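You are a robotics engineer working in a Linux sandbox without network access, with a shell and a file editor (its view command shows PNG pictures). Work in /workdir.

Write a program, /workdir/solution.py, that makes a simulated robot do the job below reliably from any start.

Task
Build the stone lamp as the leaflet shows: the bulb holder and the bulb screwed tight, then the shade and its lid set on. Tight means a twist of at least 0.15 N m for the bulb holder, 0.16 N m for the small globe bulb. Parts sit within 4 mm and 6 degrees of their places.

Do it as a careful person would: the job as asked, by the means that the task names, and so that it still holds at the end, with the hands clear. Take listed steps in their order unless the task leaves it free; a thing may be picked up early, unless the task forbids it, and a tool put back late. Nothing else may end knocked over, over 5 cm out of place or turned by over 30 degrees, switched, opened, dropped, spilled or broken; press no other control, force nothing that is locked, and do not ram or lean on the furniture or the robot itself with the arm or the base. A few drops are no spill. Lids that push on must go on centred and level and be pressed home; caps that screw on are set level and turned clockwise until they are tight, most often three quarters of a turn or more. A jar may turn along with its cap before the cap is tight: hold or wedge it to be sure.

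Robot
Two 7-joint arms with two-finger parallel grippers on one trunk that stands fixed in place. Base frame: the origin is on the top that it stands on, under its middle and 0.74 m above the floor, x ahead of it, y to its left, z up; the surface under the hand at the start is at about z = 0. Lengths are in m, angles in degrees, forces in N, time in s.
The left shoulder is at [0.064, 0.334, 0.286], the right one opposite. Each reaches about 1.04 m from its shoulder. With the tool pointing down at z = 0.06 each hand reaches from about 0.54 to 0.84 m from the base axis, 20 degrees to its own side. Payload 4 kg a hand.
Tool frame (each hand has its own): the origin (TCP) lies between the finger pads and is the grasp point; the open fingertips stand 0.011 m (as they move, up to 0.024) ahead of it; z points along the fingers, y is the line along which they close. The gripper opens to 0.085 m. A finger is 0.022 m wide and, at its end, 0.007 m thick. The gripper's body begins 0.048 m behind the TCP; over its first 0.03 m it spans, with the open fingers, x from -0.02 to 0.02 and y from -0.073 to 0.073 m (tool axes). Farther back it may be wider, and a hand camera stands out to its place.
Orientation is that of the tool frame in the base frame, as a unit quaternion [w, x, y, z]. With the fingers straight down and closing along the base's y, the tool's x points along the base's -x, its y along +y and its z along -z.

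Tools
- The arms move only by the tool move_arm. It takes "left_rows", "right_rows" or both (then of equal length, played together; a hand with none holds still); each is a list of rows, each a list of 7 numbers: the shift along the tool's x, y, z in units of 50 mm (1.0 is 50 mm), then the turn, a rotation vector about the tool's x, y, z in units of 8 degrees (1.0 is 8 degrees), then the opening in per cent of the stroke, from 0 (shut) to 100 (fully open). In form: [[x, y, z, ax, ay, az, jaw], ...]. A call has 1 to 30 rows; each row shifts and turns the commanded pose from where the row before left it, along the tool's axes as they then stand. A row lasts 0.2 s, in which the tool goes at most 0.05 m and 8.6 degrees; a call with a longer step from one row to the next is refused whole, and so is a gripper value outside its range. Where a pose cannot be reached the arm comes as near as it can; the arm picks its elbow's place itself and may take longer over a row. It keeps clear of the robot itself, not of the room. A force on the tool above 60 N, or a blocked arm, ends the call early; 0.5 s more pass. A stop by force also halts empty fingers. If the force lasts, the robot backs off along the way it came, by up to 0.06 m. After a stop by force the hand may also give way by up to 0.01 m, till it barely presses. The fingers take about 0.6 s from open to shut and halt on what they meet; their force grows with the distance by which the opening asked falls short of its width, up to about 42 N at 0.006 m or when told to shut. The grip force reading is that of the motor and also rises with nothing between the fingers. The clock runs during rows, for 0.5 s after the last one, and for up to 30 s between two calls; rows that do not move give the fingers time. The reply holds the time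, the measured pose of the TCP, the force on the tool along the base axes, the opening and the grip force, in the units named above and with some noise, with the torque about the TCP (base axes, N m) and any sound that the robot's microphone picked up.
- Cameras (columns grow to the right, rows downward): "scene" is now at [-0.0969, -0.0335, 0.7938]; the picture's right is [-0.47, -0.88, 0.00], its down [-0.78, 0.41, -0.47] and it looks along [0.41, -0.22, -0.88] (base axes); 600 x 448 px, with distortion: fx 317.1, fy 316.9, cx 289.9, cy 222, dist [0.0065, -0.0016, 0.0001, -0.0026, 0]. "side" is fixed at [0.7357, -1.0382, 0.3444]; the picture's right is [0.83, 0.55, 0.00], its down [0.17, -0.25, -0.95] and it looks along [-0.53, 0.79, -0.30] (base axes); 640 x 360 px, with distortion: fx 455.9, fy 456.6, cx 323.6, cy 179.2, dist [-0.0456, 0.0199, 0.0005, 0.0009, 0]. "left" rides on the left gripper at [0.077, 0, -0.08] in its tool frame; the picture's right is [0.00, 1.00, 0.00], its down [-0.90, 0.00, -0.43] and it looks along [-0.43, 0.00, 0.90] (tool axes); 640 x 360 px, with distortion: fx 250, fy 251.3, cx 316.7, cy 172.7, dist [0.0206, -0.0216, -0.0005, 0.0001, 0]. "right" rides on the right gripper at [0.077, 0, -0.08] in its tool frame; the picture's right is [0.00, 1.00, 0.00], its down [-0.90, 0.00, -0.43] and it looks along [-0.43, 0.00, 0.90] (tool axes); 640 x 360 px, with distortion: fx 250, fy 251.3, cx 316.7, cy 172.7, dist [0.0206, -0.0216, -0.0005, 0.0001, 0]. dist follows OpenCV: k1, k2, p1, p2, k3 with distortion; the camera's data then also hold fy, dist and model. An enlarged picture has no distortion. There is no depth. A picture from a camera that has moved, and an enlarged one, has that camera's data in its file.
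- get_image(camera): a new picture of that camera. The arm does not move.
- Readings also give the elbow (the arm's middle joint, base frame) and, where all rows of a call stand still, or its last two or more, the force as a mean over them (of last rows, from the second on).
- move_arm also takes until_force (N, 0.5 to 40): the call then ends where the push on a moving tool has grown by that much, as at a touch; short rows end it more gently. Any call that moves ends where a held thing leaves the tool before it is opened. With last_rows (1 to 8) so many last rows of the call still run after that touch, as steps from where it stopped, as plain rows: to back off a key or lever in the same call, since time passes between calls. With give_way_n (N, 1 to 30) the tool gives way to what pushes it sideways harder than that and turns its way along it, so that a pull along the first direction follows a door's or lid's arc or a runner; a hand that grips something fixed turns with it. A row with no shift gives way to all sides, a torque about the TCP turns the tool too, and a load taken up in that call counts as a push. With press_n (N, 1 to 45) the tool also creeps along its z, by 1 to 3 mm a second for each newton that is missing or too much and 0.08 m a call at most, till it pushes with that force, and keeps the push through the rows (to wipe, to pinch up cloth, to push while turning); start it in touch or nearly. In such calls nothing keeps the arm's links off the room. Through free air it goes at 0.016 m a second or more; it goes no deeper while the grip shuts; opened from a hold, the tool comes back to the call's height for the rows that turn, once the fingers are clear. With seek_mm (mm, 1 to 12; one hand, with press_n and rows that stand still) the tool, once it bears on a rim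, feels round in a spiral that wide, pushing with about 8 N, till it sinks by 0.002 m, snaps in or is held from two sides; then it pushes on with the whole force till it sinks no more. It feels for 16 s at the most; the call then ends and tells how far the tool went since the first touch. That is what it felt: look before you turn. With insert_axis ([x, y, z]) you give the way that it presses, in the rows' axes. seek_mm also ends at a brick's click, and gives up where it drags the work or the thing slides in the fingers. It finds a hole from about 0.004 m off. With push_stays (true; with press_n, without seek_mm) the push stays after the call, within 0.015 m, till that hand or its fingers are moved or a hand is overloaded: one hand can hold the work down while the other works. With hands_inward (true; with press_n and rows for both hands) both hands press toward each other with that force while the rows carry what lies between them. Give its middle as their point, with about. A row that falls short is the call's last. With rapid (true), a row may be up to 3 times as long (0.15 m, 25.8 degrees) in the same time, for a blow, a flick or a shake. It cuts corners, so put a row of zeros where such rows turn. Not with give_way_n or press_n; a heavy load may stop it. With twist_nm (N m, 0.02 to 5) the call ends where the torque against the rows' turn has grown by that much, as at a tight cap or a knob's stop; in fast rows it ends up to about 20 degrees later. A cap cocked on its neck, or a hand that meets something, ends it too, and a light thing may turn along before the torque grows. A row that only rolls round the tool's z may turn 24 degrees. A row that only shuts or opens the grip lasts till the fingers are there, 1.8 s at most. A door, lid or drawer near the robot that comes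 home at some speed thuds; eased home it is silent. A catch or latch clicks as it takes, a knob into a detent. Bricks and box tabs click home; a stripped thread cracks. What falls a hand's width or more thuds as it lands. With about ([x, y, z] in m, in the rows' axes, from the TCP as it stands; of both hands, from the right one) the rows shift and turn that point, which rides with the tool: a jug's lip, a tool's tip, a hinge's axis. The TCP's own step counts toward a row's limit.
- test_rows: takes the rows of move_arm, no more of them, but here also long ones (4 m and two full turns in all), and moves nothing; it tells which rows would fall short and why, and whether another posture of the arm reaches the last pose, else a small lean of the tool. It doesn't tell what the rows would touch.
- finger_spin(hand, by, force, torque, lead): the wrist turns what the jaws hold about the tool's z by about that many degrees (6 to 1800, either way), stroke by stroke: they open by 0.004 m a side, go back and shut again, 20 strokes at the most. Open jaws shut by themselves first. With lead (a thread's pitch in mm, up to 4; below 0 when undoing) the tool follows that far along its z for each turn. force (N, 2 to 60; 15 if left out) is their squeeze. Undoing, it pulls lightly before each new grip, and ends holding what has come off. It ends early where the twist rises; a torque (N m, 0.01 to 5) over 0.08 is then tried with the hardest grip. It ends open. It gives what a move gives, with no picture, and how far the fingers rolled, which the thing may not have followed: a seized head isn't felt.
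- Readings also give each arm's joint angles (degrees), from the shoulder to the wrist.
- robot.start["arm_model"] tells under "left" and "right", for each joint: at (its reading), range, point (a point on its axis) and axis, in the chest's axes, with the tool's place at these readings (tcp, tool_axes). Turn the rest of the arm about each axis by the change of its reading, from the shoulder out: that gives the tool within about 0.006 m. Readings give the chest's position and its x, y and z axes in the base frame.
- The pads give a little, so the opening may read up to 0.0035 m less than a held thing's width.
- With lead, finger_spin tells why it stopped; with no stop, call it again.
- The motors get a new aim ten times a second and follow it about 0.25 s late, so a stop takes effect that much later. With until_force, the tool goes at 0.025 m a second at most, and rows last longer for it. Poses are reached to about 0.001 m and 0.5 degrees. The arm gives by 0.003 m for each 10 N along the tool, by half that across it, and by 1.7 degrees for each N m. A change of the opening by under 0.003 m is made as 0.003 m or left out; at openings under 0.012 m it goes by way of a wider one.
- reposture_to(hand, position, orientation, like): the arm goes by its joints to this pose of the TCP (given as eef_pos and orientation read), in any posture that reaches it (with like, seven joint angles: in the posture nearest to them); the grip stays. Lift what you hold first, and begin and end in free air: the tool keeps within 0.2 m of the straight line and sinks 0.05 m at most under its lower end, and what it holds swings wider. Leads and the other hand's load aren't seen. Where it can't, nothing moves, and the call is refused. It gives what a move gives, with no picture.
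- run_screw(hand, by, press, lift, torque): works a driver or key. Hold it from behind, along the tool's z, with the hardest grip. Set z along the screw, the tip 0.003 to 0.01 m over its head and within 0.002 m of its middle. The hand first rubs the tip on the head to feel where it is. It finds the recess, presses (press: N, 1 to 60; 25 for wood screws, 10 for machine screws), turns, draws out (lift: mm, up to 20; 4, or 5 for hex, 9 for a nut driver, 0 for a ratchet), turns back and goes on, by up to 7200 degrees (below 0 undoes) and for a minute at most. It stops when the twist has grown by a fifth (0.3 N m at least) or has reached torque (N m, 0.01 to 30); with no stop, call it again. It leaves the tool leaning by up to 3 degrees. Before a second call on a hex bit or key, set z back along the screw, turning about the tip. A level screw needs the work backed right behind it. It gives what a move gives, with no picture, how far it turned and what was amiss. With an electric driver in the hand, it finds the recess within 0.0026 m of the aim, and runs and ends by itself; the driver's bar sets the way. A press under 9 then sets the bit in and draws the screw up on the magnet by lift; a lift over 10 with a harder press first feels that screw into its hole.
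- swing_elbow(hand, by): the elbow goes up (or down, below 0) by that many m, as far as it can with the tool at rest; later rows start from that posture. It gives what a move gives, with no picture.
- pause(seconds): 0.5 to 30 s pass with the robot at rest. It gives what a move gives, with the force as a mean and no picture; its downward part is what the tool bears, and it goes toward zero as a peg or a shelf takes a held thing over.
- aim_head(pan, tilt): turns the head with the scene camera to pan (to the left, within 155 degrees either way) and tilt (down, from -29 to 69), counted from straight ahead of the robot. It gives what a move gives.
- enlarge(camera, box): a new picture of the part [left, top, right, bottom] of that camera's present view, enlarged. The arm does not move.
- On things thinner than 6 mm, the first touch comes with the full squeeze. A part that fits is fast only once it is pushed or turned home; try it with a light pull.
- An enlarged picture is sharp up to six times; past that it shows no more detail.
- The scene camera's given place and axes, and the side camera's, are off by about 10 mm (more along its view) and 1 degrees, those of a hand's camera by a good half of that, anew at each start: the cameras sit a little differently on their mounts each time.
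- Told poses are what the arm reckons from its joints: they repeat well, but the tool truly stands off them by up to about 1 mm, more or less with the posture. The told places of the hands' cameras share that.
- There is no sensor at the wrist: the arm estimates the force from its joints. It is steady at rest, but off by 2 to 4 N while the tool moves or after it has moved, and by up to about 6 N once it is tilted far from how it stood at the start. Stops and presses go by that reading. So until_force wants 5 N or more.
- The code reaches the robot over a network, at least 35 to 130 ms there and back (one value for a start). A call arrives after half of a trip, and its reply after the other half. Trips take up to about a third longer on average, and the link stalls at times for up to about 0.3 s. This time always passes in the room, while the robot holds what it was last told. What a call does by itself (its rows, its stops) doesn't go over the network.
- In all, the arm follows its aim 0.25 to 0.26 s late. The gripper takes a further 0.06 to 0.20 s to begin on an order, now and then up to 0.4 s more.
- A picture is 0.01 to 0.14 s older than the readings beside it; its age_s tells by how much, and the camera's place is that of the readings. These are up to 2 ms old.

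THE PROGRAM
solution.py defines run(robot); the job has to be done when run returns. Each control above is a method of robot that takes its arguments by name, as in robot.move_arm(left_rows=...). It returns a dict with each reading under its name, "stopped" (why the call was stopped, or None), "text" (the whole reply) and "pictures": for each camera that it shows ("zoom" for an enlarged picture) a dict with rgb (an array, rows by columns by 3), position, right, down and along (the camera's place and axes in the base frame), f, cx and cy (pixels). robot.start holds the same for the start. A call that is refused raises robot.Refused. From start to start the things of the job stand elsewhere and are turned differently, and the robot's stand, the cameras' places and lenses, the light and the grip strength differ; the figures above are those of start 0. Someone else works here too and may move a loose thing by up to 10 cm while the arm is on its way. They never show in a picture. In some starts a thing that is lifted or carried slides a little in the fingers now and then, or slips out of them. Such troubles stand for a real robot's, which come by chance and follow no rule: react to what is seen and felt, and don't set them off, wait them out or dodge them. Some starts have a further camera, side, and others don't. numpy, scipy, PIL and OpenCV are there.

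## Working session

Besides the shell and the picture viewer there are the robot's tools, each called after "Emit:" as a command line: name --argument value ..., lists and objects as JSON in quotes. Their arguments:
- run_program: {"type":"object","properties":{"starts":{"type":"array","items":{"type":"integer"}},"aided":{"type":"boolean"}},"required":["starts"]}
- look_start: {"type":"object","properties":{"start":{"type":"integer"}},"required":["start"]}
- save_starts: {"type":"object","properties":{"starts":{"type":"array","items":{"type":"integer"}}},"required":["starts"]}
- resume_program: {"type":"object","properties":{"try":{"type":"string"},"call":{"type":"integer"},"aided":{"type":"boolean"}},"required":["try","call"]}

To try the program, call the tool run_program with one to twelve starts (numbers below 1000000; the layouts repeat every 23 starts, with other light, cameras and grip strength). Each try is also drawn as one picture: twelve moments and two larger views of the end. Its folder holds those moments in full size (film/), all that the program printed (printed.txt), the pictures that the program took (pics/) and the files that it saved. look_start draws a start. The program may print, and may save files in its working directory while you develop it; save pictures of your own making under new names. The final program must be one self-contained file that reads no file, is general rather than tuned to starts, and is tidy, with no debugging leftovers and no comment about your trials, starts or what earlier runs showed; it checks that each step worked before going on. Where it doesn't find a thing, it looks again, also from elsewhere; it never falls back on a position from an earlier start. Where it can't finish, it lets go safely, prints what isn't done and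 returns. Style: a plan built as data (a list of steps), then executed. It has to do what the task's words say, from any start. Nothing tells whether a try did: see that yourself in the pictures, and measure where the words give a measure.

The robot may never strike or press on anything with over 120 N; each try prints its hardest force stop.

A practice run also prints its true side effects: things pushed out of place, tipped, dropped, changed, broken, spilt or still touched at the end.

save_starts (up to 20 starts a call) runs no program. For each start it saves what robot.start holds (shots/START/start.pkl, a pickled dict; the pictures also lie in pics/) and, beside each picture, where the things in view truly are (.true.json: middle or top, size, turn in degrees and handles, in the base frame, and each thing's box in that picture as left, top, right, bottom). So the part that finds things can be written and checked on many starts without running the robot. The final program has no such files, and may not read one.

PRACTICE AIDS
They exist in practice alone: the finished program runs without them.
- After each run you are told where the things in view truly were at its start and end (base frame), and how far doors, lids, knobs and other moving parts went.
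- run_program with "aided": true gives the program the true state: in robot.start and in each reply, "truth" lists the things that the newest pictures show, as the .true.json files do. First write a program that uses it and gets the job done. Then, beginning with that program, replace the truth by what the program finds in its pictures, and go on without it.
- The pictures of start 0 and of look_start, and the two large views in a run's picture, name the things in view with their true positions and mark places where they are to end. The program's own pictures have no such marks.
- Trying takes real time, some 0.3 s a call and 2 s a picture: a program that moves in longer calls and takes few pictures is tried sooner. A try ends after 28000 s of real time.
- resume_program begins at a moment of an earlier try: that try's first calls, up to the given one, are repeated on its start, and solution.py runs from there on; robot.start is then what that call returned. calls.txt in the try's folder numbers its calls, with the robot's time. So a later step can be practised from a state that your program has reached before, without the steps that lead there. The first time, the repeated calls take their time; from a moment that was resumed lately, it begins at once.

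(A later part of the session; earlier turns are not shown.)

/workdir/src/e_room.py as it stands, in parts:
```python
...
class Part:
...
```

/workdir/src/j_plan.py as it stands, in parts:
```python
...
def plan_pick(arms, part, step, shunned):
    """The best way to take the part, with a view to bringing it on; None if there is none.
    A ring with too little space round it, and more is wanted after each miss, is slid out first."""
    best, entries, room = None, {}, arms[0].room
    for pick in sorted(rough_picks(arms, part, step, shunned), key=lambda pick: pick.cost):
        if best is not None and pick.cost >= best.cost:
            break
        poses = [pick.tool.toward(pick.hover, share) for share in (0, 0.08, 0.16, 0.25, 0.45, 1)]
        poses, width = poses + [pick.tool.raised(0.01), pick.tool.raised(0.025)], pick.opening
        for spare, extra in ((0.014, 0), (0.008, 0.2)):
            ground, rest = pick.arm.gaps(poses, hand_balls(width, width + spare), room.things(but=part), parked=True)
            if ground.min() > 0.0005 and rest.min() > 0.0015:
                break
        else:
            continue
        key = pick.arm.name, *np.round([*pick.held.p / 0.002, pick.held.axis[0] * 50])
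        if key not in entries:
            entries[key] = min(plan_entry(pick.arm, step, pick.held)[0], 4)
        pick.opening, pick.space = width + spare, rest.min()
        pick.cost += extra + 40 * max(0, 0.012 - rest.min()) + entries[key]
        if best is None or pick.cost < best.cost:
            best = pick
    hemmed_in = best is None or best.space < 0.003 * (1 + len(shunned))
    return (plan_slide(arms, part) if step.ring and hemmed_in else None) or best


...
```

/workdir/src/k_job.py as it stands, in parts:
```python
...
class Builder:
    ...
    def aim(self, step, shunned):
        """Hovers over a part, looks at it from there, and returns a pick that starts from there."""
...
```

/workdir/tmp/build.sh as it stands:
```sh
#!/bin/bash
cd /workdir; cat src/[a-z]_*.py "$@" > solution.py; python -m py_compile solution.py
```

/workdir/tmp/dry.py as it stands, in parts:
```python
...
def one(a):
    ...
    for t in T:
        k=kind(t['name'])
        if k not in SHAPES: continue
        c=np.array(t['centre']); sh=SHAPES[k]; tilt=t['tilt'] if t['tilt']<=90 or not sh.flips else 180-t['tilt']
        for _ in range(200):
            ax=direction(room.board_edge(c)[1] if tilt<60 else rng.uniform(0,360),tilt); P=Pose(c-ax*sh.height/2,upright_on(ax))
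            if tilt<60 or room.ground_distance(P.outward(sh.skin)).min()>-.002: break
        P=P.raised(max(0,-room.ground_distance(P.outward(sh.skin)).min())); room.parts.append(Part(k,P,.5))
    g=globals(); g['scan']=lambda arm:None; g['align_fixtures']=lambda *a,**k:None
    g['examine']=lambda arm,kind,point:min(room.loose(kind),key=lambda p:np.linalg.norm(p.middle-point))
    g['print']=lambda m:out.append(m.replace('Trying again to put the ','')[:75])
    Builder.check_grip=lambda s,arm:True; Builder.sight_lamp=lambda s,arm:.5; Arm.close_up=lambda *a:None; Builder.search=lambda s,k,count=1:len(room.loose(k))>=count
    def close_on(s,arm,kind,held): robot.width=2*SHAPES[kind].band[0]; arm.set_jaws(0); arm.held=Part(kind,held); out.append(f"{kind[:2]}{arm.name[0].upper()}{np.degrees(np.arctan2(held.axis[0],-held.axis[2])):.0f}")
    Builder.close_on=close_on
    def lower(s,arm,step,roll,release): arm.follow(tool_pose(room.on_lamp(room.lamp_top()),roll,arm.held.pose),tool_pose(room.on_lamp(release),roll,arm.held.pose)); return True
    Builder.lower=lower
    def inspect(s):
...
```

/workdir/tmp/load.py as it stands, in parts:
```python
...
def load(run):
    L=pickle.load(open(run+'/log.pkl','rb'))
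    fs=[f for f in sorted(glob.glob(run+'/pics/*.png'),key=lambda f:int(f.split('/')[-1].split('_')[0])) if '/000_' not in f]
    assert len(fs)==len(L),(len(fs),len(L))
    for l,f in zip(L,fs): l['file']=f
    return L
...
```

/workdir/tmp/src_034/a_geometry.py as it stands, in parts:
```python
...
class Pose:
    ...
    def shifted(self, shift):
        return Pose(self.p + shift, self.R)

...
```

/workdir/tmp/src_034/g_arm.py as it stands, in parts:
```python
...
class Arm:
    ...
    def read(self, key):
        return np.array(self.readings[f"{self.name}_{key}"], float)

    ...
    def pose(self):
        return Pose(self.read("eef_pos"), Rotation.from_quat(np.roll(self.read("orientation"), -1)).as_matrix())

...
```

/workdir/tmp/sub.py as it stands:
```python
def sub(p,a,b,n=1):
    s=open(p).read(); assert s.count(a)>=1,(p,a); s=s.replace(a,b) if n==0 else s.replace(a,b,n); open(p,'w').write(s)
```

View /workdir/tmp/a.png

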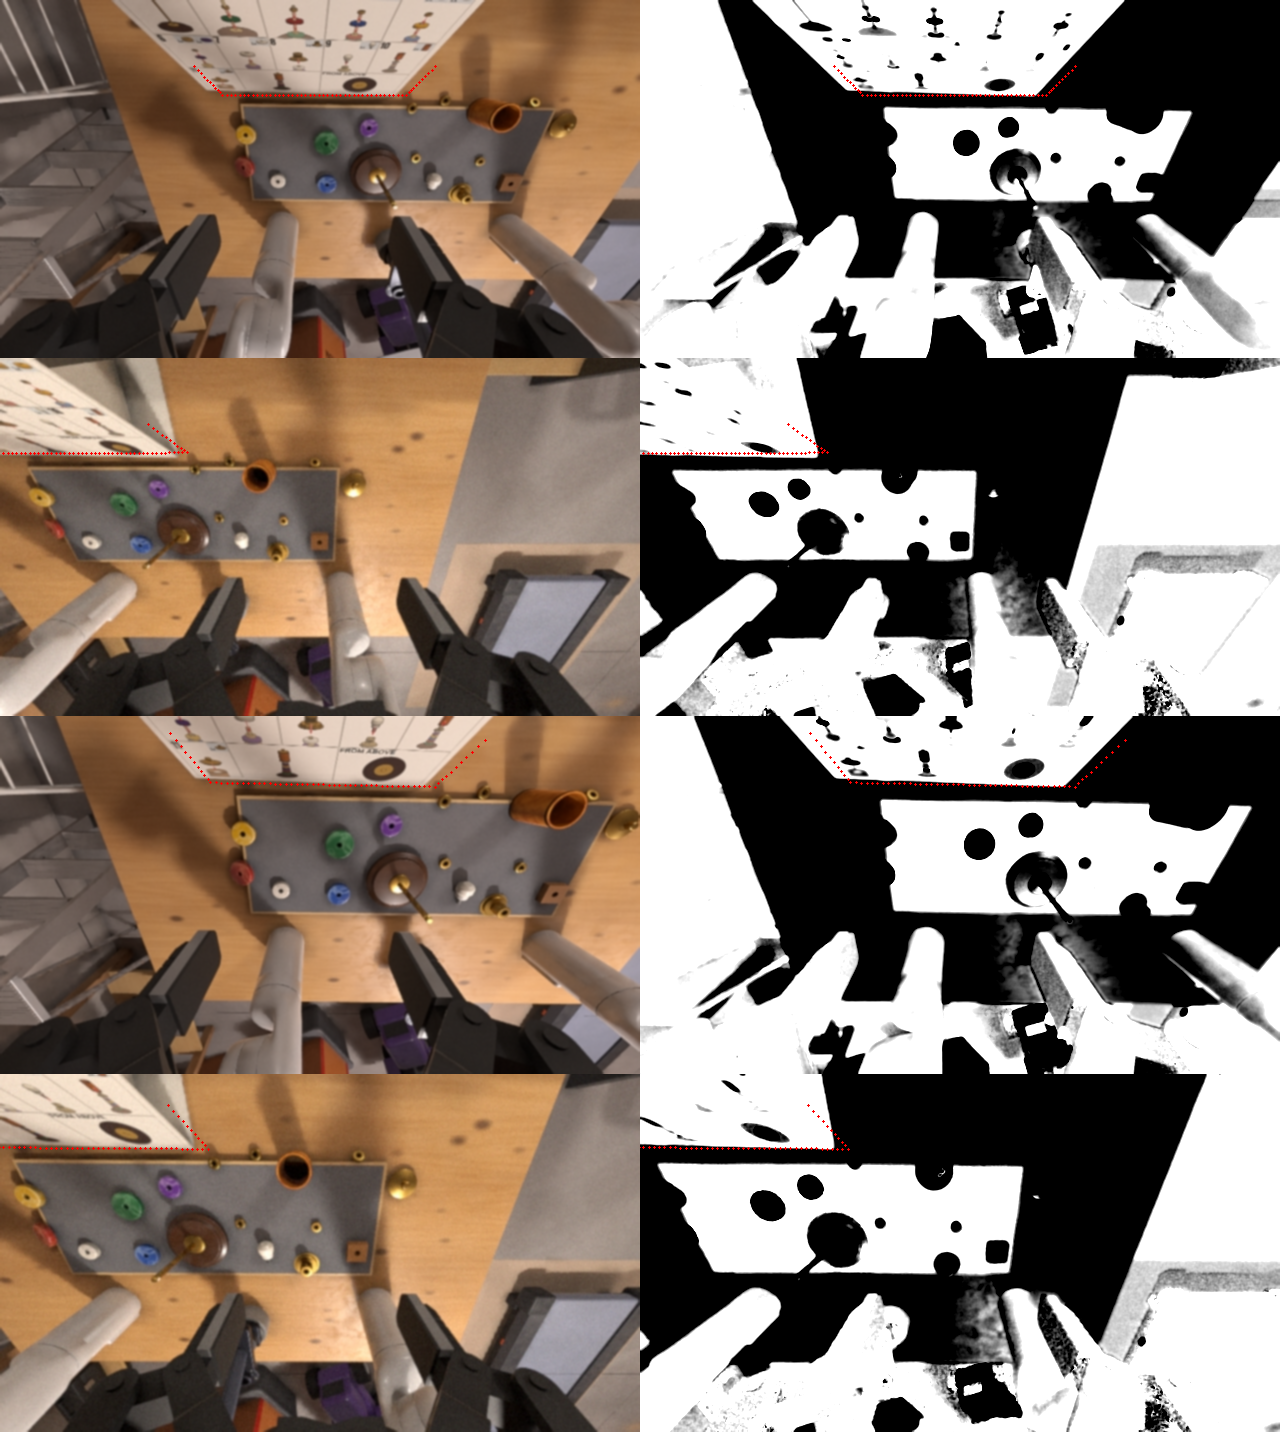

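```bash
cd /workdir && python3 - <<'E'
exec(open('tmp/sub.py').read())
sub('src/j_plan.py','best.space < 0.003 * (1 + len(shunned))','best.space < 0.004 + 0.003 * len(shunned)')
sub('tmp/dry.py',"g['scan']=lambda arm:None;","LAST=[]\n    def _scan(arm):\n        if LAST and LAST[0].slide is not None and LAST[0].part not in room.parts: p=LAST.pop(); room.parts.append(Part(p.part.kind,p.part.pose.shifted(p.slide),.5))\n    g.setdefault('OAIM',Builder.aim)\n    def aim(s,*a): LAST[:]=[OAIM(s,*a)]; return LAST[0]\n    Builder.aim=aim; g['scan']=_scan;")
sub('tmp/load.py','assert len(fs)==len(L),(len(fs),len(L))','fs=fs[len(fs)-len(L):]')
E
time timeout 570 python3 tmp/dry.py 1q
```

```text
0 b0.38,-0.25 38s r1360 
1 b0.28,0.25 62s r1627 <11,1s> <8,0s> <5,0s>
2 b0.28,0.25 52s r1531 <8,0s> <6,0s>
3 b0.28,0.05 39s r1518 <7,0s> <5,0s> <3,0s>
4 b0.28,0.25 44s r1554 <7,0s> <5,0s>
5 b0.38,-0.25 29s r1282 
6 b0.28,0 33s r1506 
7 b0.28,-0.25 43s r1546 <7,0s> <7,0s> <9,0s> purple stone on: the purple stone was hemmed in and had to be slid out firs <3,0s>
8 b0.28,-0.25 37s r1451 <7,0s>
9 b0.28,0.25 50s r1483 <8,0s> <4,0s>
10 b0.38,-0.25 28s r1342 
11 b0.28,-0.25 41s r1542 <6,0s> <6,0s> <5,0s> <5,0s>
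12 b0.38,0.15 46s r1512 grR32 spacer on: the spacer was hemmed in and had to be slid out first. <3,0s>
13 b0.28,-0.25 34s r1367 <7,0s>
14 b0.28,0.05 39s r1397 <13,0s> <3,0s>
15 b0.28,0.05 30s r1395 <6,0s>
16 b0.28,-0.25 32s r1405 <6,0s> <3,0s> <6,0s>
17 b0.28,0.05 32s r1377 
18 b0.38,-0.25 31s r1325 
19 b0.28,0.15 44s r1567 <7,0s>
20 b0.38,-0.25 32s r1353 
21 b0.38,-0.25 35s r1461 
22 b0.38,0.15 42s r1394 yeL32 spacer on: the spacer was hemmed in and had to be slid out first.
real	7m33.068s
user	14m47.242s
sys	0m3.472s
```

```bash
cd /workdir && tmp/build.sh tmp/dev.py && rm -rf tmp/src_036 && cp -r src tmp/src_036
```

```text
(no output)
```

Emit:
run_program --starts '[33,34,35,36,37,41,43,44,45,30]'

```text
start 33: the program ran to its end; ended at 1261 s after 810 calls; force stops 0; side effects: none; picture: runs/036_start33/film.png
truly, at the start (base frame, m): green stone disc middle [0.236, 0.056, 0.015], turned 100.0 degrees; brass spacer middle [0.338, -0.403, 0.017], turned 105.0 degrees; red stone disc middle [0.444, -0.056, 0.019], turned 133.0 degrees; brass spacer middle [0.451, -0.335, 0.017], turned -33.0 degrees; blue stone disc middle [0.481, 0.046, 0.019], turned 94.0 degrees; brass spacer middle [0.508, -0.552, 0.017], turned 120.0 degrees; yellow stone disc middle [0.414, 0.14, 0.007], turned -161.0 degrees; brass spacer middle [0.414, -0.632, 0.005], turned -122.0 degrees; purple stone disc middle [0.465, -0.147, 0.019], turned -123.0 degrees; brass spacer middle [0.337, -0.656, 0.005], turned -130.0 degrees; white stone disc middle [0.242, -0.191, 0.015], turned 7.0 degrees; amber lamp shade middle [0.445, -0.568, 0.051], turned -90.0 degrees; brass shade lid middle [0.392, -0.478, 0.026], turned -90.0 degrees; bulb holder middle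 [0.294, -0.481, 0.03], turned 47.0 degrees; small globe bulb middle [0.386, -0.404, 0.026], turned 174.0 degrees; lamp leaflet middle [0.625, -0.058, 0.133], turned -89.0 degrees
truly, at the end (base frame, m): green stone disc middle [0.346, -0.215, 0.047], turned 171.0 degrees; brass spacer middle [0.346, -0.215, 0.102], turned 127.0 degrees; red stone disc middle [0.346, -0.214, 0.069], turned 128.0 degrees; brass spacer middle [0.347, -0.215, 0.08], turned -44.0 degrees; blue stone disc middle [0.346, -0.215, 0.091], turned 42.0 degrees; brass spacer middle [0.346, -0.215, 0.146], turned 155.0 degrees; yellow stone disc middle [0.347, -0.214, 0.113], turned 101.0 degrees; brass spacer middle [0.346, -0.215, 0.124], turned -70.0 degrees; purple stone disc middle [0.346, -0.214, 0.135], turned -132.0 degrees; brass spacer middle [0.347, -0.215, 0.058], turned -28.0 degrees; white stone disc middle [0.346, -0.215, 0.157], turned 102.0 degrees; amber lamp shade middle [0.347, -0.215, 0.205], turned -30.0 degrees; brass shade lid middle [0.347, -0.215, 0.256], turned -30.0 degrees; bulb holder middle [0.346, -0.215, 0.181], turned 0.0 degrees; small globe bulb middle [0.346, -0.215, 0.213], turned 136.0 degrees
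Trying again to put the holder on: the holder slipped out of the right hand.
cpu 101 t 1261.0 pics 163 calls 647 built 15

start 34: the program ran to its end; ended at 1399 s after 839 calls; force stops 0; side effects: none; picture: runs/036_start34/film.png
truly, at the start (base frame, m): green stone disc middle [0.162, 0.101, 0.019], turned 85.0 degrees; brass spacer middle [0.255, -0.361, 0.017], turned -166.0 degrees; red stone disc middle [0.288, 0.137, 0.007], turned 79.0 degrees; brass spacer middle [0.424, -0.577, 0.005], turned -22.0 degrees; blue stone disc middle [0.177, -0.097, 0.019], turned 109.0 degrees; brass spacer middle [0.297, -0.382, 0.017], turned -135.0 degrees; yellow stone disc middle [0.382, 0.071, 0.019], turned 95.0 degrees; brass spacer middle [0.225, -0.526, 0.017], turned -57.0 degrees; purple stone disc middle [0.391, -0.155, 0.019], turned 88.0 degrees; brass spacer middle [0.377, -0.542, 0.017], turned 6.0 degrees; white stone disc middle [0.203, 0.004, 0.019], turned -105.0 degrees; amber lamp shade middle [0.389, -0.34, 0.051], turned -47.0 degrees; brass shade lid middle [0.31, -0.559, 0.026], turned 160.0 degrees; bulb holder middle [0.182, -0.39, 0.03], turned -114.0 degrees; small globe bulb middle [0.271, -0.681, 0.013], turned 145.0 degrees; lamp leaflet middle [0.527, -0.03, 0.133], turned -90.0 degrees
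truly, at the end (base frame, m): green stone disc middle [0.246, -0.215, 0.047], turned 125.0 degrees; brass spacer middle [0.246, -0.214, 0.124], turned 176.0 degrees; red stone disc middle [0.246, -0.215, 0.069], turned -124.0 degrees; brass spacer middle [0.246, -0.215, 0.102], turned -152.0 degrees; blue stone disc middle [0.246, -0.215, 0.091], turned 85.0 degrees; brass spacer middle [0.245, -0.215, 0.146], turned 155.0 degrees; yellow stone disc middle [0.246, -0.214, 0.113], turned -94.0 degrees; brass spacer middle [0.246, -0.215, 0.08], turned 28.0 degrees; purple stone disc middle [0.245, -0.215, 0.135], turned -15.0 degrees; brass spacer middle [0.246, -0.215, 0.058], turned -19.0 degrees; white stone disc middle [0.246, -0.215, 0.157], turned -118.0 degrees; amber lamp shade middle [0.245, -0.216, 0.205], turned -2.0 degrees; brass shade lid middle [0.245, -0.216, 0.256], turned -110.0 degrees; bulb holder middle [0.246, -0.215, 0.181], turned 135.0 degrees; small globe bulb middle [0.246, -0.215, 0.213], turned 164.0 degrees
Trying again to put the spacer on: the jaws closed to 0 mm, which is not the spacer's width.
Trying again to put the spacer on: the right hand cannot bring the spacer on as it holds it.
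Trying again to put the spacer on: it is not on the lamp.
cpu 119 t 1398.5 pics 166 calls 673 built 15

start 35: the program ran to its end; ended at 1330 s after 774 calls; force stops 0; side effects: none; picture: runs/036_start35/film.png
truly, at the start (base frame, m): green stone disc middle [0.415, 0.392, 0.019], turned -79.0 degrees; brass spacer middle [0.387, 0.059, 0.017], turned 56.0 degrees; red stone disc middle [0.244, 0.51, 0.016], turned 71.0 degrees; brass spacer middle [0.354, -0.152, 0.017], turned 89.0 degrees; blue stone disc middle [0.373, 0.305, 0.019], turned -2.0 degrees; brass spacer middle [0.479, -0.109, 0.017], turned -79.0 degrees; yellow stone disc middle [0.46, 0.49, 0.019], turned 29.0 degrees; brass spacer middle [0.537, 0.132, 0.005], turned 147.0 degrees; purple stone disc middle [0.465, 0.274, 0.019], turned 5.0 degrees; brass spacer middle [0.41, -0.164, 0.017], turned -76.0 degrees; white stone disc middle [0.244, 0.376, 0.016], turned 117.0 degrees; amber lamp shade middle [0.509, -0.207, 0.046], turned -78.0 degrees; brass shade lid middle [0.427, -0.034, 0.026], turned 155.0 degrees; bulb holder middle [0.299, 0.067, 0.03], turned -84.0 degrees; small globe bulb middle [0.437, -0.255, 0.013], turned -39.0 degrees; lamp base middle [0.345, 0.185, 0.092], turned -90.0 degrees
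truly, at the end (base frame, m): green stone disc middle [0.346, 0.186, 0.047], turned -52.0 degrees; brass spacer middle [0.346, 0.186, 0.102], turned 62.0 degrees; red stone disc middle [0.346, 0.186, 0.069], turned -70.0 degrees; brass spacer middle [0.345, 0.185, 0.124], turned 112.0 degrees; blue stone disc middle [0.346, 0.186, 0.091], turned -23.0 degrees; brass spacer middle [0.345, 0.186, 0.08], turned -54.0 degrees; yellow stone disc middle [0.346, 0.186, 0.113], turned 7.0 degrees; brass spacer middle [0.346, 0.185, 0.058], turned 172.0 degrees; purple stone disc middle [0.346, 0.186, 0.135], turned -17.0 degrees; brass spacer middle [0.346, 0.186, 0.146], turned -39.0 degrees; white stone disc middle [0.345, 0.186, 0.157], turned 53.0 degrees; amber lamp shade middle [0.346, 0.186, 0.205], turned -5.0 degrees; brass shade lid middle [0.347, 0.187, 0.256], turned 169.0 degrees; bulb holder middle [0.345, 0.186, 0.181], turned 150.0 degrees; small globe bulb middle [0.345, 0.186, 0.213], turned 110.0 degrees
truly, parts that move: iron heat dial turns from 0 (shut) to 270 (open) degrees: 0 at the start, 0 to 0 on the way, 0 at the end
Trying again to put the spacer on: the spacer was hemmed in and had to be slid out first.
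cpu 122 t 1329.8 pics 156 calls 618 built 15

start 36: the program ran to its end; ended at 1336 s after 751 calls; force stops 0; side effects: none; picture: runs/036_start36/film.png
truly, at the start (base frame, m): green stone disc middle [0.255, 0.106, 0.019], turned 92.0 degrees; brass spacer middle [0.398, -0.284, 0.017], turned 7.0 degrees; red stone disc middle [0.17, 0.116, 0.016], turned 155.0 degrees; brass spacer middle [0.292, -0.395, 0.017], turned -80.0 degrees; blue stone disc middle [0.155, -0.01, 0.019], turned 72.0 degrees; brass spacer middle [0.393, -0.516, 0.017], turned -122.0 degrees; yellow stone disc middle [0.34, 0.029, 0.019], turned 120.0 degrees; brass spacer middle [0.403, -0.47, 0.017], turned -167.0 degrees; purple stone disc middle [0.138, -0.122, 0.014], turned 29.0 degrees; brass spacer middle [0.293, -0.314, 0.017], turned 127.0 degrees; white stone disc middle [0.25, -0.097, 0.019], turned 80.0 degrees; amber lamp shade middle [0.308, -0.631, 0.046], turned -115.0 degrees; brass shade lid middle [0.365, -0.368, 0.026], turned -77.0 degrees; bulb holder middle [0.208, -0.426, 0.03], turned 45.0 degrees; small globe bulb middle [0.392, -0.575, 0.026], turned -143.0 degrees; lamp leaflet middle [0.529, -0.029, 0.133], turned -89.0 degrees
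truly, at the end (base frame, m): green stone disc middle [0.247, -0.22, 0.047], turned 91.0 degrees; brass spacer middle [0.247, -0.221, 0.058], turned -26.0 degrees; red stone disc middle [0.246, -0.221, 0.069], turned -89.0 degrees; brass spacer middle [0.246, -0.221, 0.08], turned -75.0 degrees; blue stone disc middle [0.246, -0.221, 0.091], turned 76.0 degrees; brass spacer middle [0.247, -0.221, 0.146], turned -106.0 degrees; yellow stone disc middle [0.247, -0.221, 0.113], turned 111.0 degrees; brass spacer middle [0.246, -0.221, 0.124], turned 180.0 degrees; purple stone disc middle [0.246, -0.221, 0.135], turned -10.0 degrees; brass spacer middle [0.247, -0.22, 0.102], turned 119.0 degrees; white stone disc middle [0.246, -0.221, 0.157], turned 55.0 degrees; amber lamp shade middle [0.247, -0.22, 0.205], turned -8.0 degrees; brass shade lid middle [0.248, -0.219, 0.256], turned -33.0 degrees; bulb holder middle [0.247, -0.221, 0.181], turned -77.0 degrees; small globe bulb middle [0.247, -0.221, 0.213], turned -72.0 degrees
truly, parts that move: iron heat dial turns from 0 (shut) to 270 (open) degrees: 0 at the start, 0 to 0 on the way, 0 at the end
Trying again to put the spacer on: the spacer was hemmed in and had to be slid out first.
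cpu 131 t 1335.8 pics 172 calls 579 built 15

start 37: the program ran to its end; ended at 1322 s after 831 calls; force stops 1, the hardest at 60 N; side effects: lamp foot tipped; picture: runs/036_start37/film.png
truly, at the start (base frame, m): green stone disc middle [0.332, 0.26, 0.019], turned -75.0 degrees; brass spacer middle [0.424, -0.09, 0.005], turned 4.0 degrees; red stone disc middle [0.202, 0.427, 0.014], turned 180.0 degrees; brass spacer middle [0.4, 0.015, 0.017], turned -38.0 degrees; blue stone disc middle [0.181, 0.204, 0.019], turned 102.0 degrees; brass spacer middle [0.272, -0.308, 0.017], turned 168.0 degrees; yellow stone disc middle [0.354, 0.363, 0.019], turned -97.0 degrees; brass spacer middle [0.349, 0.018, 0.017], turned 117.0 degrees; purple stone disc middle [0.365, 0.171, 0.019], turned -100.0 degrees; brass spacer middle [0.317, -0.35, 0.005], turned -99.0 degrees; white stone disc middle [0.349, 0.434, 0.007], turned 12.0 degrees; amber lamp shade middle [0.305, -0.242, 0.051], turned 24.0 degrees; brass shade lid middle [0.23, -0.024, 0.026], turned -88.0 degrees; bulb holder middle [0.202, -0.17, 0.03], turned -90.0 degrees; small globe bulb middle [0.372, -0.331, 0.013], turned -148.0 degrees; lamp leaflet middle [0.527, 0.27, 0.133], turned -90.0 degrees
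truly, at the end (base frame, m): green stone disc middle [0.458, -0.365, 0.057], turned -160.0 degrees; brass spacer middle [0.464, -0.374, 0.054], turned 40.0 degrees; red stone disc middle [0.469, -0.383, 0.052], turned -131.0 degrees; brass spacer middle [0.485, -0.411, 0.044], turned 177.0 degrees; blue stone disc middle [0.48, -0.401, 0.047], turned 31.0 degrees; brass spacer middle [0.507, -0.447, 0.033], turned 1.0 degrees; yellow stone disc middle [0.49, -0.42, 0.041], turned -148.0 degrees; brass spacer middle [0.474, -0.392, 0.049], turned 17.0 degrees; purple stone disc middle [0.502, -0.438, 0.035], turned -147.0 degrees; brass spacer middle [0.497, -0.428, 0.038], turned -160.0 degrees; white stone disc middle [0.513, -0.456, 0.031], turned 57.0 degrees; amber lamp shade middle [0.328, -0.26, 0.051], turned 74.0 degrees; brass shade lid middle [0.235, -0.095, 0.026], turned -88.0 degrees; bulb holder middle [0.525, -0.476, 0.025], turned -39.0 degrees; small globe bulb middle [0.331, -0.013, 0.026], turned 34.0 degrees; lamp base middle [0.48, -0.402, 0.046], turned -151.0 degrees
Trying again to put the bulb on: the bulb in the fingers and the lamp are not plain to see.
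Trying again to put the bulb on: no hand can get at the bulb.
Trying again to put the bulb on: the lamp is not to be made out.
Trying again to put the bulb on: the lamp is not to be made out.
Trying again to put the bulb on: the lamp is not to be made out.
Trying again to put the bulb on: the lamp is not to be made out.
Trying again to put the bulb on: the lamp is not to be made out.
Stopped: it did not work in several attempts. Not done: put the bulb on; screw the bulb tight; put the shade on; put the lid on.
cpu 113 t 1322.3 pics 194 calls 637 built 12

start 41: the program ran to its end; ended at 1156 s after 668 calls; force stops 0; side effects: none; picture: runs/036_start41/film.png
truly, at the start (base frame, m): green stone disc middle [0.44, -0.015, 0.019], turned -90.0 degrees; brass spacer middle [0.354, -0.443, 0.017], turned 12.0 degrees; red stone disc middle [0.304, 0.069, 0.019], turned -9.0 degrees; brass spacer middle [0.418, -0.544, 0.017], turned -1.0 degrees; blue stone disc middle [0.482, -0.19, 0.019], turned 149.0 degrees; brass spacer middle [0.406, -0.319, 0.017], turned -80.0 degrees; yellow stone disc middle [0.392, 0.055, 0.019], turned 19.0 degrees; brass spacer middle [0.399, -0.426, 0.017], turned 125.0 degrees; purple stone disc middle [0.43, -0.1, 0.019], turned 110.0 degrees; brass spacer middle [0.334, -0.654, 0.005], turned -28.0 degrees; white stone disc middle [0.474, 0.092, 0.019], turned -71.0 degrees; amber lamp shade middle [0.476, -0.634, 0.046], turned -25.0 degrees; brass shade lid middle [0.338, -0.352, 0.026], turned 154.0 degrees; bulb holder middle [0.287, -0.45, 0.03], turned 60.0 degrees; small globe bulb middle [0.493, -0.512, 0.025], turned 38.0 degrees; lamp leaflet middle [0.634, -0.009, 0.133], turned -90.0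 degrees
truly, at the end (base frame, m): green stone disc middle [0.345, -0.214, 0.047], turned -93.0 degrees; brass spacer middle [0.345, -0.215, 0.146], turned 34.0 degrees; red stone disc middle [0.346, -0.215, 0.069], turned -87.0 degrees; brass spacer middle [0.346, -0.214, 0.08], turned 55.0 degrees; blue stone disc middle [0.346, -0.215, 0.091], turned 128.0 degrees; brass spacer middle [0.345, -0.214, 0.102], turned -73.0 degrees; yellow stone disc middle [0.346, -0.214, 0.113], turned -31.0 degrees; brass spacer middle [0.346, -0.214, 0.124], turned 164.0 degrees; purple stone disc middle [0.346, -0.214, 0.135], turned 74.0 degrees; brass spacer middle [0.346, -0.214, 0.058], turned 30.0 degrees; white stone disc middle [0.346, -0.214, 0.157], turned -123.0 degrees; amber lamp shade middle [0.345, -0.215, 0.205], turned 49.0 degrees; brass shade lid middle [0.344, -0.215, 0.256], turned -162.0 degrees; bulb holder middle [0.346, -0.214, 0.181], turned -18.0 degrees; small globe bulb middle [0.346, -0.214, 0.213], turned 104.0 degrees
Trying again to put the bulb on: no hand can get at the bulb.
cpu 96 t 1156.2 pics 160 calls 508 built 15

start 43: the program ran to its end; ended at 1295 s after 793 calls; force stops 0; side effects: none; picture: runs/036_start43/film.png
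truly, at the start (base frame, m): green stone disc middle [0.478, -0.074, 0.019], turned 157.0 degrees; brass spacer middle [0.487, -0.514, 0.017], turned -26.0 degrees; red stone disc middle [0.279, 0.108, 0.019], turned -159.0 degrees; brass spacer middle [0.421, -0.33, 0.017], turned 167.0 degrees; blue stone disc middle [0.285, 0.022, 0.019], turned -86.0 degrees; brass spacer middle [0.32, -0.631, 0.005], turned -50.0 degrees; yellow stone disc middle [0.438, 0.126, 0.013], turned 129.0 degrees; brass spacer middle [0.373, -0.644, 0.005], turned -167.0 degrees; purple stone disc middle [0.237, -0.131, 0.014], turned 145.0 degrees; brass spacer middle [0.379, -0.426, 0.017], turned -40.0 degrees; white stone disc middle [0.491, -0.209, 0.019], turned 136.0 degrees; amber lamp shade middle [0.461, -0.641, 0.045], turned 72.0 degrees; brass shade lid middle [0.404, -0.494, 0.026], turned -176.0 degrees; bulb holder middle [0.289, -0.414, 0.03], turned -147.0 degrees; small globe bulb middle [0.374, -0.381, 0.026], turned -99.0 degrees; lamp leaflet middle [0.627, -0.03, 0.133], turned -90.0 degrees
truly, at the end (base frame, m): green stone disc middle [0.348, -0.215, 0.047], turned 156.0 degrees; brass spacer middle [0.348, -0.215, 0.058], turned -11.0 degrees; red stone disc middle [0.348, -0.215, 0.069], turned 124.0 degrees; brass spacer middle [0.348, -0.215, 0.124], turned -165.0 degrees; blue stone disc middle [0.347, -0.215, 0.091], turned -118.0 degrees; brass spacer middle [0.348, -0.215, 0.08], turned -8.0 degrees; yellow stone disc middle [0.348, -0.215, 0.113], turned 4.0 degrees; brass spacer middle [0.348, -0.215, 0.102], turned -110.0 degrees; purple stone disc middle [0.348, -0.215, 0.135], turned -128.0 degrees; brass spacer middle [0.348, -0.215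, 0.146], turned 3.0 degrees; white stone disc middle [0.347, -0.215, 0.157], turned 132.0 degrees; amber lamp shade middle [0.348, -0.216, 0.205], turned 146.0 degrees; brass shade lid middle [0.348, -0.216, 0.256], turned -117.0 degrees; bulb holder middle [0.348, -0.215, 0.181], turned 138.0 degrees; small globe bulb middle [0.348, -0.215, 0.213], turned -118.0 degrees
Trying again to put the blue stone on: the jaws closed to 0 mm, which is not the blue stone's width.
cpu 93 t 1295.0 pics 155 calls 638 built 15

start 44: the program ran to its end; ended at 1513 s after 948 calls; force stops 0; side effects: none; picture: runs/036_start44/film.png
truly, at the start (base frame, m): green stone disc middle [0.44, -0.015, 0.019], turned -90.0 degrees; brass spacer middle [0.413, -0.412, 0.017], turned -159.0 degrees; red stone disc middle [0.264, 0.096, 0.019], turned -136.0 degrees; brass spacer middle [0.403, -0.339, 0.017], turned 165.0 degrees; blue stone disc middle [0.396, 0.116, 0.017], turned 82.0 degrees; brass spacer middle [0.49, -0.253, 0.017], turned 24.0 degrees; yellow stone disc middle [0.47, 0.103, 0.019], turned 24.0 degrees; brass spacer middle [0.519, -0.52, 0.011], turned -73.0 degrees; purple stone disc middle [0.48, -0.106, 0.019], turned -116.0 degrees; brass spacer middle [0.322, -0.335, 0.017], turned -26.0 degrees; white stone disc middle [0.237, -0.036, 0.013], turned -31.0 degrees; amber lamp shade middle [0.523, -0.598, 0.046], turned 95.0 degrees; brass shade lid middle [0.33, -0.645, 0.014], turned -106.0 degrees; bulb holder middle [0.309, -0.448, 0.03], turned 113.0 degrees; small globe bulb middle [0.421, -0.652, 0.013], turned -24.0 degrees; lamp leaflet middle [0.622, -0.019, 0.133], turned -90.0 degrees
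truly, at the end (base frame, m): green stone disc middle [0.347, -0.214, 0.047], turned -93.0 degrees; brass spacer middle [0.347, -0.213, 0.08], turned 161.0 degrees; red stone disc middle [0.347, -0.214, 0.069], turned 142.0 degrees; brass spacer middle [0.347, -0.214, 0.102], turned 171.0 degrees; blue stone disc middle [0.347, -0.214, 0.091], turned -81.0 degrees; brass spacer middle [0.347, -0.213, 0.058], turned 4.0 degrees; yellow stone disc middle [0.346, -0.214, 0.113], turned -37.0 degrees; brass spacer middle [0.347, -0.214, 0.146], turned -40.0 degrees; purple stone disc middle [0.347, -0.214, 0.135], turned -161.0 degrees; brass spacer middle [0.347, -0.213, 0.124], turned -40.0 degrees; white stone disc middle [0.347, -0.214, 0.157], turned -138.0 degrees; amber lamp shade middle [0.347, -0.214, 0.205], turned 157.0 degrees; brass shade lid middle [0.346, -0.215, 0.256], turned -20.0 degrees; bulb holder middle [0.347, -0.214, 0.181], turned 20.0 degrees; small globe bulb middle [0.347, -0.214, 0.213], turned 123.0 degrees
Trying again to put the purple stone on: the purple stone slipped out of the right hand.
Trying again to put the spacer on: the spacer was hemmed in and had to be slid out first.
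Trying again to put the white stone on: the white stone is not where it was seen.
Trying again to put the lid on: the lid slipped out of the right hand.
cpu 130 t 1512.8 pics 189 calls 759 built 15

start 45: the program ran to its end; ended at 768 s after 470 calls; force stops 0; side effects: lamp spacer is still touched; picture: runs/036_start45/film.png
truly, at the start (base frame, m): green stone disc middle [0.36, 0.362, 0.019], turned -64.0 degrees; brass spacer middle [0.453, -0.011, 0.017], turned 100.0 degrees; red stone disc middle [0.357, 0.493, 0.019], turned -105.0 degrees; brass spacer middle [0.523, 0.013, 0.005], turned -54.0 degrees; blue stone disc middle [0.269, 0.368, 0.019], turned 29.0 degrees; brass spacer middle [0.368, -0.228, 0.005], turned -115.0 degrees; yellow stone disc middle [0.249, 0.51, 0.016], turned 109.0 degrees; brass spacer middle [0.472, 0.093, 0.017], turned 54.0 degrees; purple stone disc middle [0.448, 0.305, 0.019], turned 156.0 degrees; brass spacer middle [0.536, 0.132, 0.005], turned 102.0 degrees; white stone disc middle [0.458, 0.459, 0.019], turned 59.0 degrees; amber lamp shade middle [0.44, -0.232, 0.046], turned -55.0 degrees; brass shade lid middle [0.387, 0.007, 0.026], turned 55.0 degrees; bulb holder middle [0.284, 0.035, 0.03], turned 8.0 degrees; small globe bulb middle [0.486, -0.114, 0.026], turned -166.0 degrees; lamp leaflet middle [0.627, 0.37, 0.133], turned -90.0 degrees
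truly, at the end (base frame, m): green stone disc middle [0.345, 0.182, 0.048], turned -64.0 degrees; brass spacer middle [0.345, 0.183, 0.125], turned 129.0 degrees; red stone disc middle [0.345, 0.183, 0.07], turned -165.0 degrees; brass spacer middle [0.345, 0.183, 0.081], turned -38.0 degrees; blue stone disc middle [0.344, 0.182, 0.092], turned 15.0 degrees; brass spacer middle [0.249, 0.577, 0.352], turned 138.0 degrees; yellow stone disc middle [0.344, 0.183, 0.114], turned 22.0 degrees; brass spacer middle [0.345, 0.183, 0.103], turned 63.0 degrees; purple stone disc middle [0.344, 0.183, 0.136], turned 156.0 degrees; brass spacer middle [0.345, 0.182, 0.059], turned 129.0 degrees; white stone disc middle [0.458, 0.459, 0.019], turned 59.0 degrees; amber lamp shade middle [0.44, -0.232, 0.046], turned -55.0 degrees; brass shade lid middle [0.387, 0.007, 0.026], turned 55.0 degrees; bulb holder middle [0.284, 0.035, 0.03], turned 8.0 degrees; small globe bulb middle [0.486, -0.114, 0.026], turned -166.0 degrees
truly, parts that move: iron heat dial turns from 0 (shut) to 270 (open) degrees: 0 at the start, 0 to 0 on the way, 0 at the end
Trying again to put the spacer on: the jaws closed to 0 mm, which is not the spacer's width.
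Trying again to put the spacer on: the spacer was hemmed in and had to be slid out first.
Trying again to put the spacer on: the spacer was hemmed in and had to be slid out first.
Stopped: the spacer is nowhere to be seen. Not done: put the spacer on; put the white stone on; put the holder on; screw the holde
cpu 152 t 768.2 pics 202 calls 268 built 9

start 30: the program ran to its end; ended at 1293 s after 744 calls; force stops 0; side effects: none; picture: runs/036_start30/film.png
truly, at the start (base frame, m): green stone disc middle [0.145, 0.079, 0.017], turned -8.0 degrees; brass spacer middle [0.281, -0.407, 0.017], turned -17.0 degrees; red stone disc middle [0.369, 0.092, 0.019], turned -100.0 degrees; brass spacer middle [0.313, -0.367, 0.017], turned 106.0 degrees; blue stone disc middle [0.285, 0.13, 0.013], turned -36.0 degrees; brass spacer middle [0.386, -0.494, 0.017], turned -56.0 degrees; yellow stone disc middle [0.371, -0.176, 0.019], turned 169.0 degrees; brass spacer middle [0.294, -0.328, 0.017], turned 179.0 degrees; purple stone disc middle [0.176, -0.329, 0.019], turned -77.0 degrees; brass spacer middle [0.228, -0.376, 0.017], turned 108.0 degrees; white stone disc middle [0.198, -0.077, 0.019], turned -155.0 degrees; amber lamp shade middle [0.378, -0.64, 0.039], turned -153.0 degrees; brass shade lid middle [0.292, -0.478, 0.026], turned -90.0 degrees; bulb holder middle [0.205, -0.451, 0.03], turned 22.0 degrees; small globe bulb middle [0.375, -0.371, 0.025], turned -103.0 degrees; lamp leaflet middle [0.527, -0.03, 0.133], turned -90.0 degrees
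truly, at the end (base frame, m): green stone disc middle [0.256, -0.207, 0.047], turned 32.0 degrees; brass spacer middle [0.257, -0.207, 0.102], turned -48.0 degrees; red stone disc middle [0.256, -0.206, 0.069], turned 57.0 degrees; brass spacer middle [0.256, -0.206, 0.146], turned 106.0 degrees; blue stone disc middle [0.257, -0.206, 0.091], turned 83.0 degrees; brass spacer middle [0.256, -0.206, 0.058], turned -33.0 degrees; yellow stone disc middle [0.257, -0.206, 0.113], turned 154.0 degrees; brass spacer middle [0.256, -0.207, 0.124], turned 133.0 degrees; purple stone disc middle [0.257, -0.206, 0.135], turned -94.0 degrees; brass spacer middle [0.256, -0.207, 0.08], turned 114.0 degrees; amber lamp shade middle [0.256, -0.206, 0.205], turned -77.0 degrees; brass shade lid middle [0.256, -0.207, 0.256], turned -15.0 degrees; bulb holder middle [0.257, -0.206, 0.181], turned -32.0 degrees; small globe bulb middle [0.257, -0.206, 0.213], turned 2.0 degrees
Trying again to put the purple stone on: the purple stone was hemmed in and had to be slid out first.
cpu 98 t 1292.8 pics 156 calls 588 built 15
```

```bash
cd /workdir; grep -n "put the holder on" -A42 runs/036_start37/dbg.txt | cut -c1-260 | head -70; echo; tail -22 runs/036_start45/dbg.txt | cut -c1-260
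```

```text
80:## 124 Done: put the holder on.
81-   lamp pic 124 moved [1.0, -0.9] score 0.38 
82-   ! left finger_spin ['hand', 'by', 'force', 'torque', 'lead'] 751.2 the twist at the wrist rose to the torque asked for  [244.7, 85.9, 200.6] 62.0
83- 0.03 0.03 0.01 0.01 0.23 0.32 0.26 0.30 0.33 0.39 0.37 0.38 0.31 0.39 0.31 0.41 0.40 0.33 0.38 0.33   lamp pic 125 moved [-0.6, -0.3] score 0.38 
84-   inspect pic 126 seated ['m0.47 off1.9 dz-1.8 tilt0.5']
85-## 127 Done: screw the holder tight.
86-12 bulb right pic 128 at [372.5, -330.6, 14.6] tilt 77 score 0.43 lean -60.0 slant 23 cost 0.54 space 49.0 slack 13 
87-   lamp pic 129 moved [0.6, -0.4] score 0.38 
88-   grip pic 130  open 32.4 moved [-0.1, -0.5, 0.9] lean -54.6 
89-   lamp pic 131 moved [1.4, -0.1] score 0.31 
90-   grip pic 132  open 32.4 moved [0.5, 0.0, -0.4] lean -62.0 
91-   lamp pic 133 moved [1.3, -0.2] score 0.44 
92-   grip pic 134  open 32.4 moved [0.8, 0.2, -0.3] lean -63.2 
93-   lamp pic 135 moved [0.5, -0.2] score 0.36 
94-   ! right move_arm ['until_force'] 1000.2 stopped in row 5 (right hand): the force on the tool changed by as muc  [263.7, 75.1, 247.3] 
95-   NOT CAUGHT [0.6, 1.2, 184.2]
96-   lamp pic 136 moved [-0.7, -0.2] score 0.2 
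97-   lamp pic 138 moved [-0.1, 0.4] score 0.26 
98-   lamp pic 139 moved [0.2, 0.7] score 0.27 
99-   ! right move_arm [] 1066.2 stopped in row 4 (right hand): the force on the tool passed its limit   [242.1, -283.8, 316.9] 
100-   ! right move_arm [] 1072.7 None thud [427.5, -329.6, 373.5] 
101-   grip pic 140 UNCLEAR open 35.9 moved [0.0, 0.0, 0.0] lean -63.2 
102-   grip pic 141 UNCLEAR open 35.9 moved [0.0, 0.0, 0.0] lean -63.2 
103-   grip pic 142 UNCLEAR open 35.9 moved [0.0, 0.0, 0.0] lean -63.2 
104-   grip pic 143 UNCLEAR open 35.9 moved [0.0, 0.0, 0.0] lean -63.2 
105-   grip pic 144 UNCLEAR open 35.9 moved [0.0, 0.0, 0.0] lean -63.2 
106-   grip pic 145 UNCLEAR open 35.6 moved [0.0, 0.0, 0.0] lean -63.2 
107-## 146 Trying again to put the bulb on: the bulb in the fingers and the lamp are not plain to see.
108-   release z -10.1 F [-1.   0.4 -0.6]
109-## 147 Trying again to put the bulb on: no hand can get at the bulb.
110-12 bulb right pic 150 at [315.4, -8.2, 26.2] tilt 74 score 0.39 lean -45.0 slant 29 cost 0.32 space 29.9 slack 20 
111-   lamp pic 151 moved [0.3, 0.1] score 0.12 
112-   lamp pic 153 moved [0.0, 0.0] score 0.12 
113-   lamp pic 155 moved [0.0, 0.0] score 0.0 
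114-## 157 Trying again to put the bulb on: the lamp is not to be made out.
115-   ! right move_arm ['until_force'] 1173.1 stopped in row 14 (right hand): the force on the tool changed by as mu  [314.2, -7.6, 44.4] 
116-   release z 8.4 F [-1.5 -0.8  0.1]
117-12 bulb left pic 159 at [334.7, -6.8, 26.2] tilt 75 score 0.39 lean -45.0 slant 31 cost 0.31 space 41.9 slack 22 
118-   lamp pic 160 moved [0.0, 0.0] score 0.09 
119-   lamp pic 162 moved [0.4, 0.1] score 0.14 
120-   lamp pic 164 moved [0.0, 0.0] score 0.07 
121-## 166 Trying again to put the bulb on: the lamp is not to be made out.
122-   ! left move_arm ['until_force'] 1222.5 stopped in row 14 (left hand): the force on the tool changed by as muc  [309.3, -9.4, 43.2] 

   lamp pic 99 moved [0.3, -0.2] score 0.37 
   grip pic 100  open 46.1 moved [0.2, -0.2, 0.4] lean 39.1 
   lamp pic 101 moved [-0.2, 0.0] score 0.4 
   release z 97.1 F [ 0.1 -0.8  4.9]
   inspect pic 102 seated ['m0.50 off1.4 dz-0.9 tilt0.5']
## 103 Done: put the yellow stone on.
7 spacer right pic 105 at [453.4, -10.4, 16.5] tilt 0 score 0.52 lean 0.0 slant 0 cost 0.85 space 29.8 slack 29 
   grip pic 106  open 22.0 moved [-0.8, -0.7, 1.4] lean 0.9 
   lamp pic 107 moved [-1.5, 1.4] score 0.47 
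   release z 108.5 F [ 1.2  2.  -1.3]
   inspect pic 108 seated ['m0.22 off0.6 dz-0.4 tilt5.2']
## 109 Done: put the spacer on.
8 purple stone left pic 110 at [448.9, 304.6, 18.5] tilt 0 score 0.61 lean 32.0 slant 32 cost 0.63 space 28.8 slack 17 
   grip pic 111  open 41.6 moved [-0.1, 0.8, 0.6] lean 33.7 
   lamp pic 112 moved [1.3, -0.9] score 0.39 
   release z 119.2 F [-1.7 -1.1  1.5]
   inspect pic 113 seated ['m0.59 off0.8 dz-0.3 tilt1.0']
## 114 Done: put the purple stone on.
9 spacer left SLIDE [-27.5, -47.6, 0.0] pic 115 at [369.4, -228.6, 4.6] slant 25
   ! left move_arm ['until_force'] 587.3 stopped in row 11 (left hand): the force on the tool changed by as muc  [368.5, -227.8, 34.8] 
## 116 Trying again to put the spacer on: the spacer was hemmed in and had to be slid out first.
## 202 Stopped: the spacer is nowhere to be seen. Not done: put the spacer on; put the white stone on; put the holder on; screw the holder tight; put the bulb on; screw the bulb tight; put the shade on; put the lid on.
```

View /workdir/runs/036_start37/film.png

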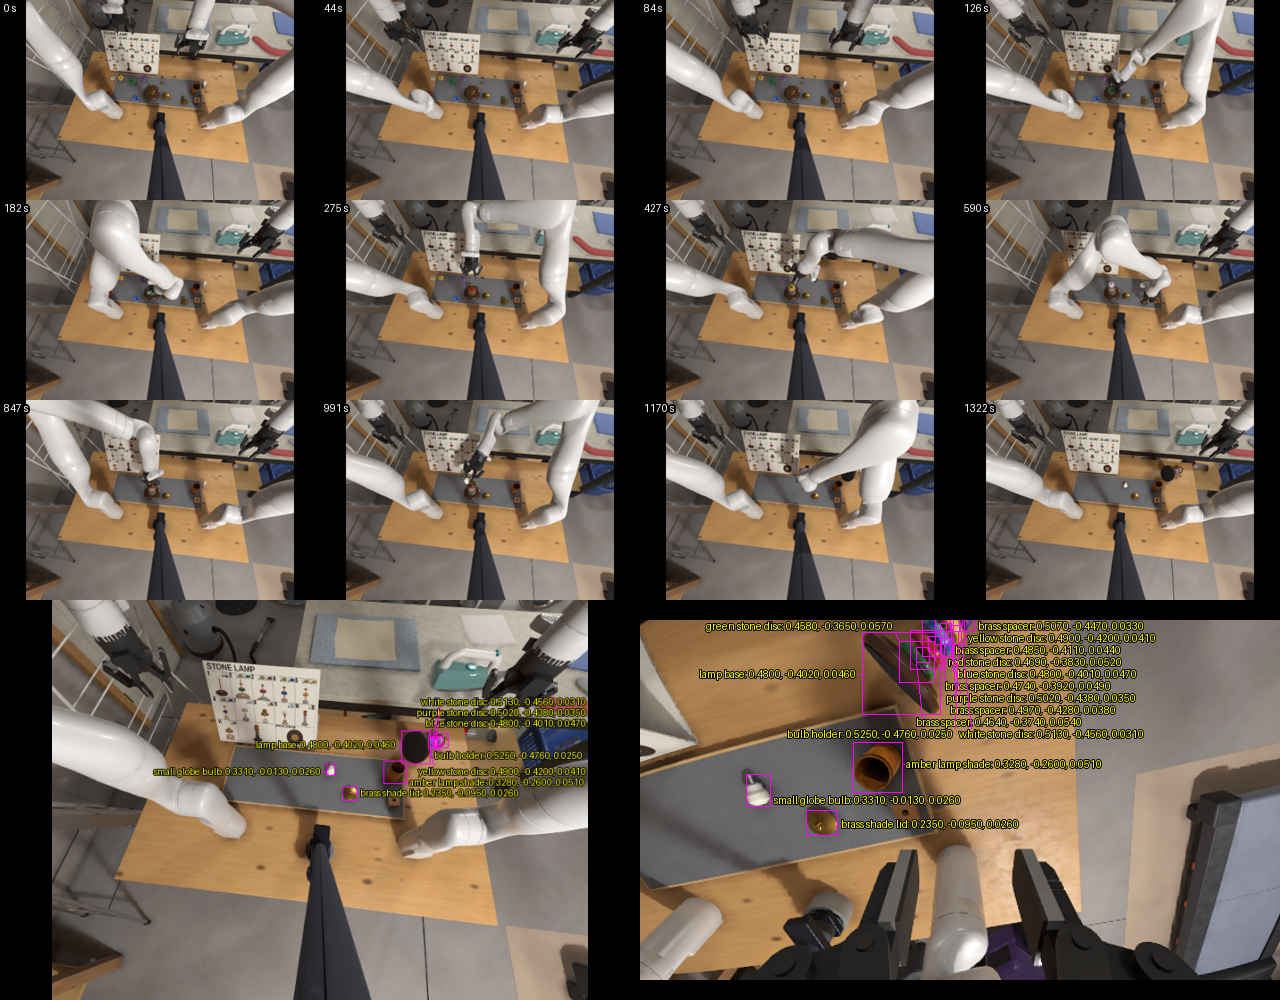

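```bash
cd /workdir && python3 tmp/sh.py 036_start37 4 134 135 136r 137r 138r 139r 140r 141r; awk '$2>985 && $2<1080' runs/036_start37/calls.txt | head -40; head -3 runs/036_start37/calls.txt
```

```text
636 987.4 s move_arm
637 987.5 s enlarge
638 990.7 s move_arm
639 990.8 s enlarge
640 991.2 s enlarge
641 992.3 s move_arm
642 992.4 s enlarge
643 992.8 s enlarge
644 993.8 s move_arm
645 993.9 s enlarge
646 994.5 s enlarge
647 996.0 s move_arm
648 996.8 s move_arm
649 997.7 s move_arm
650 998.5 s move_arm
651 1000.2 s move_arm
652 1017.4 s move_arm
653 1034.2 s move_arm
654 1051.0 s move_arm
655 1052.4 s move_arm
656 1055.3 s move_arm
657 1055.4 s enlarge
658 1057.6 s move_arm
659 1057.7 s enlarge
660 1062.5 s move_arm
661 1062.6 s enlarge
662 1063.7 s move_arm
663 1064.5 s move_arm
664 1064.6 s enlarge
665 1066.2 s move_arm
666 1068.7 s move_arm
667 1072.7 s move_arm
668 1074.1 s reposture_to
669 1077.9 s move_arm
670 1078.0 s enlarge
1 1.0 s move_arm
2 2.0 s move_arm
3 7.7 s move_arm
```

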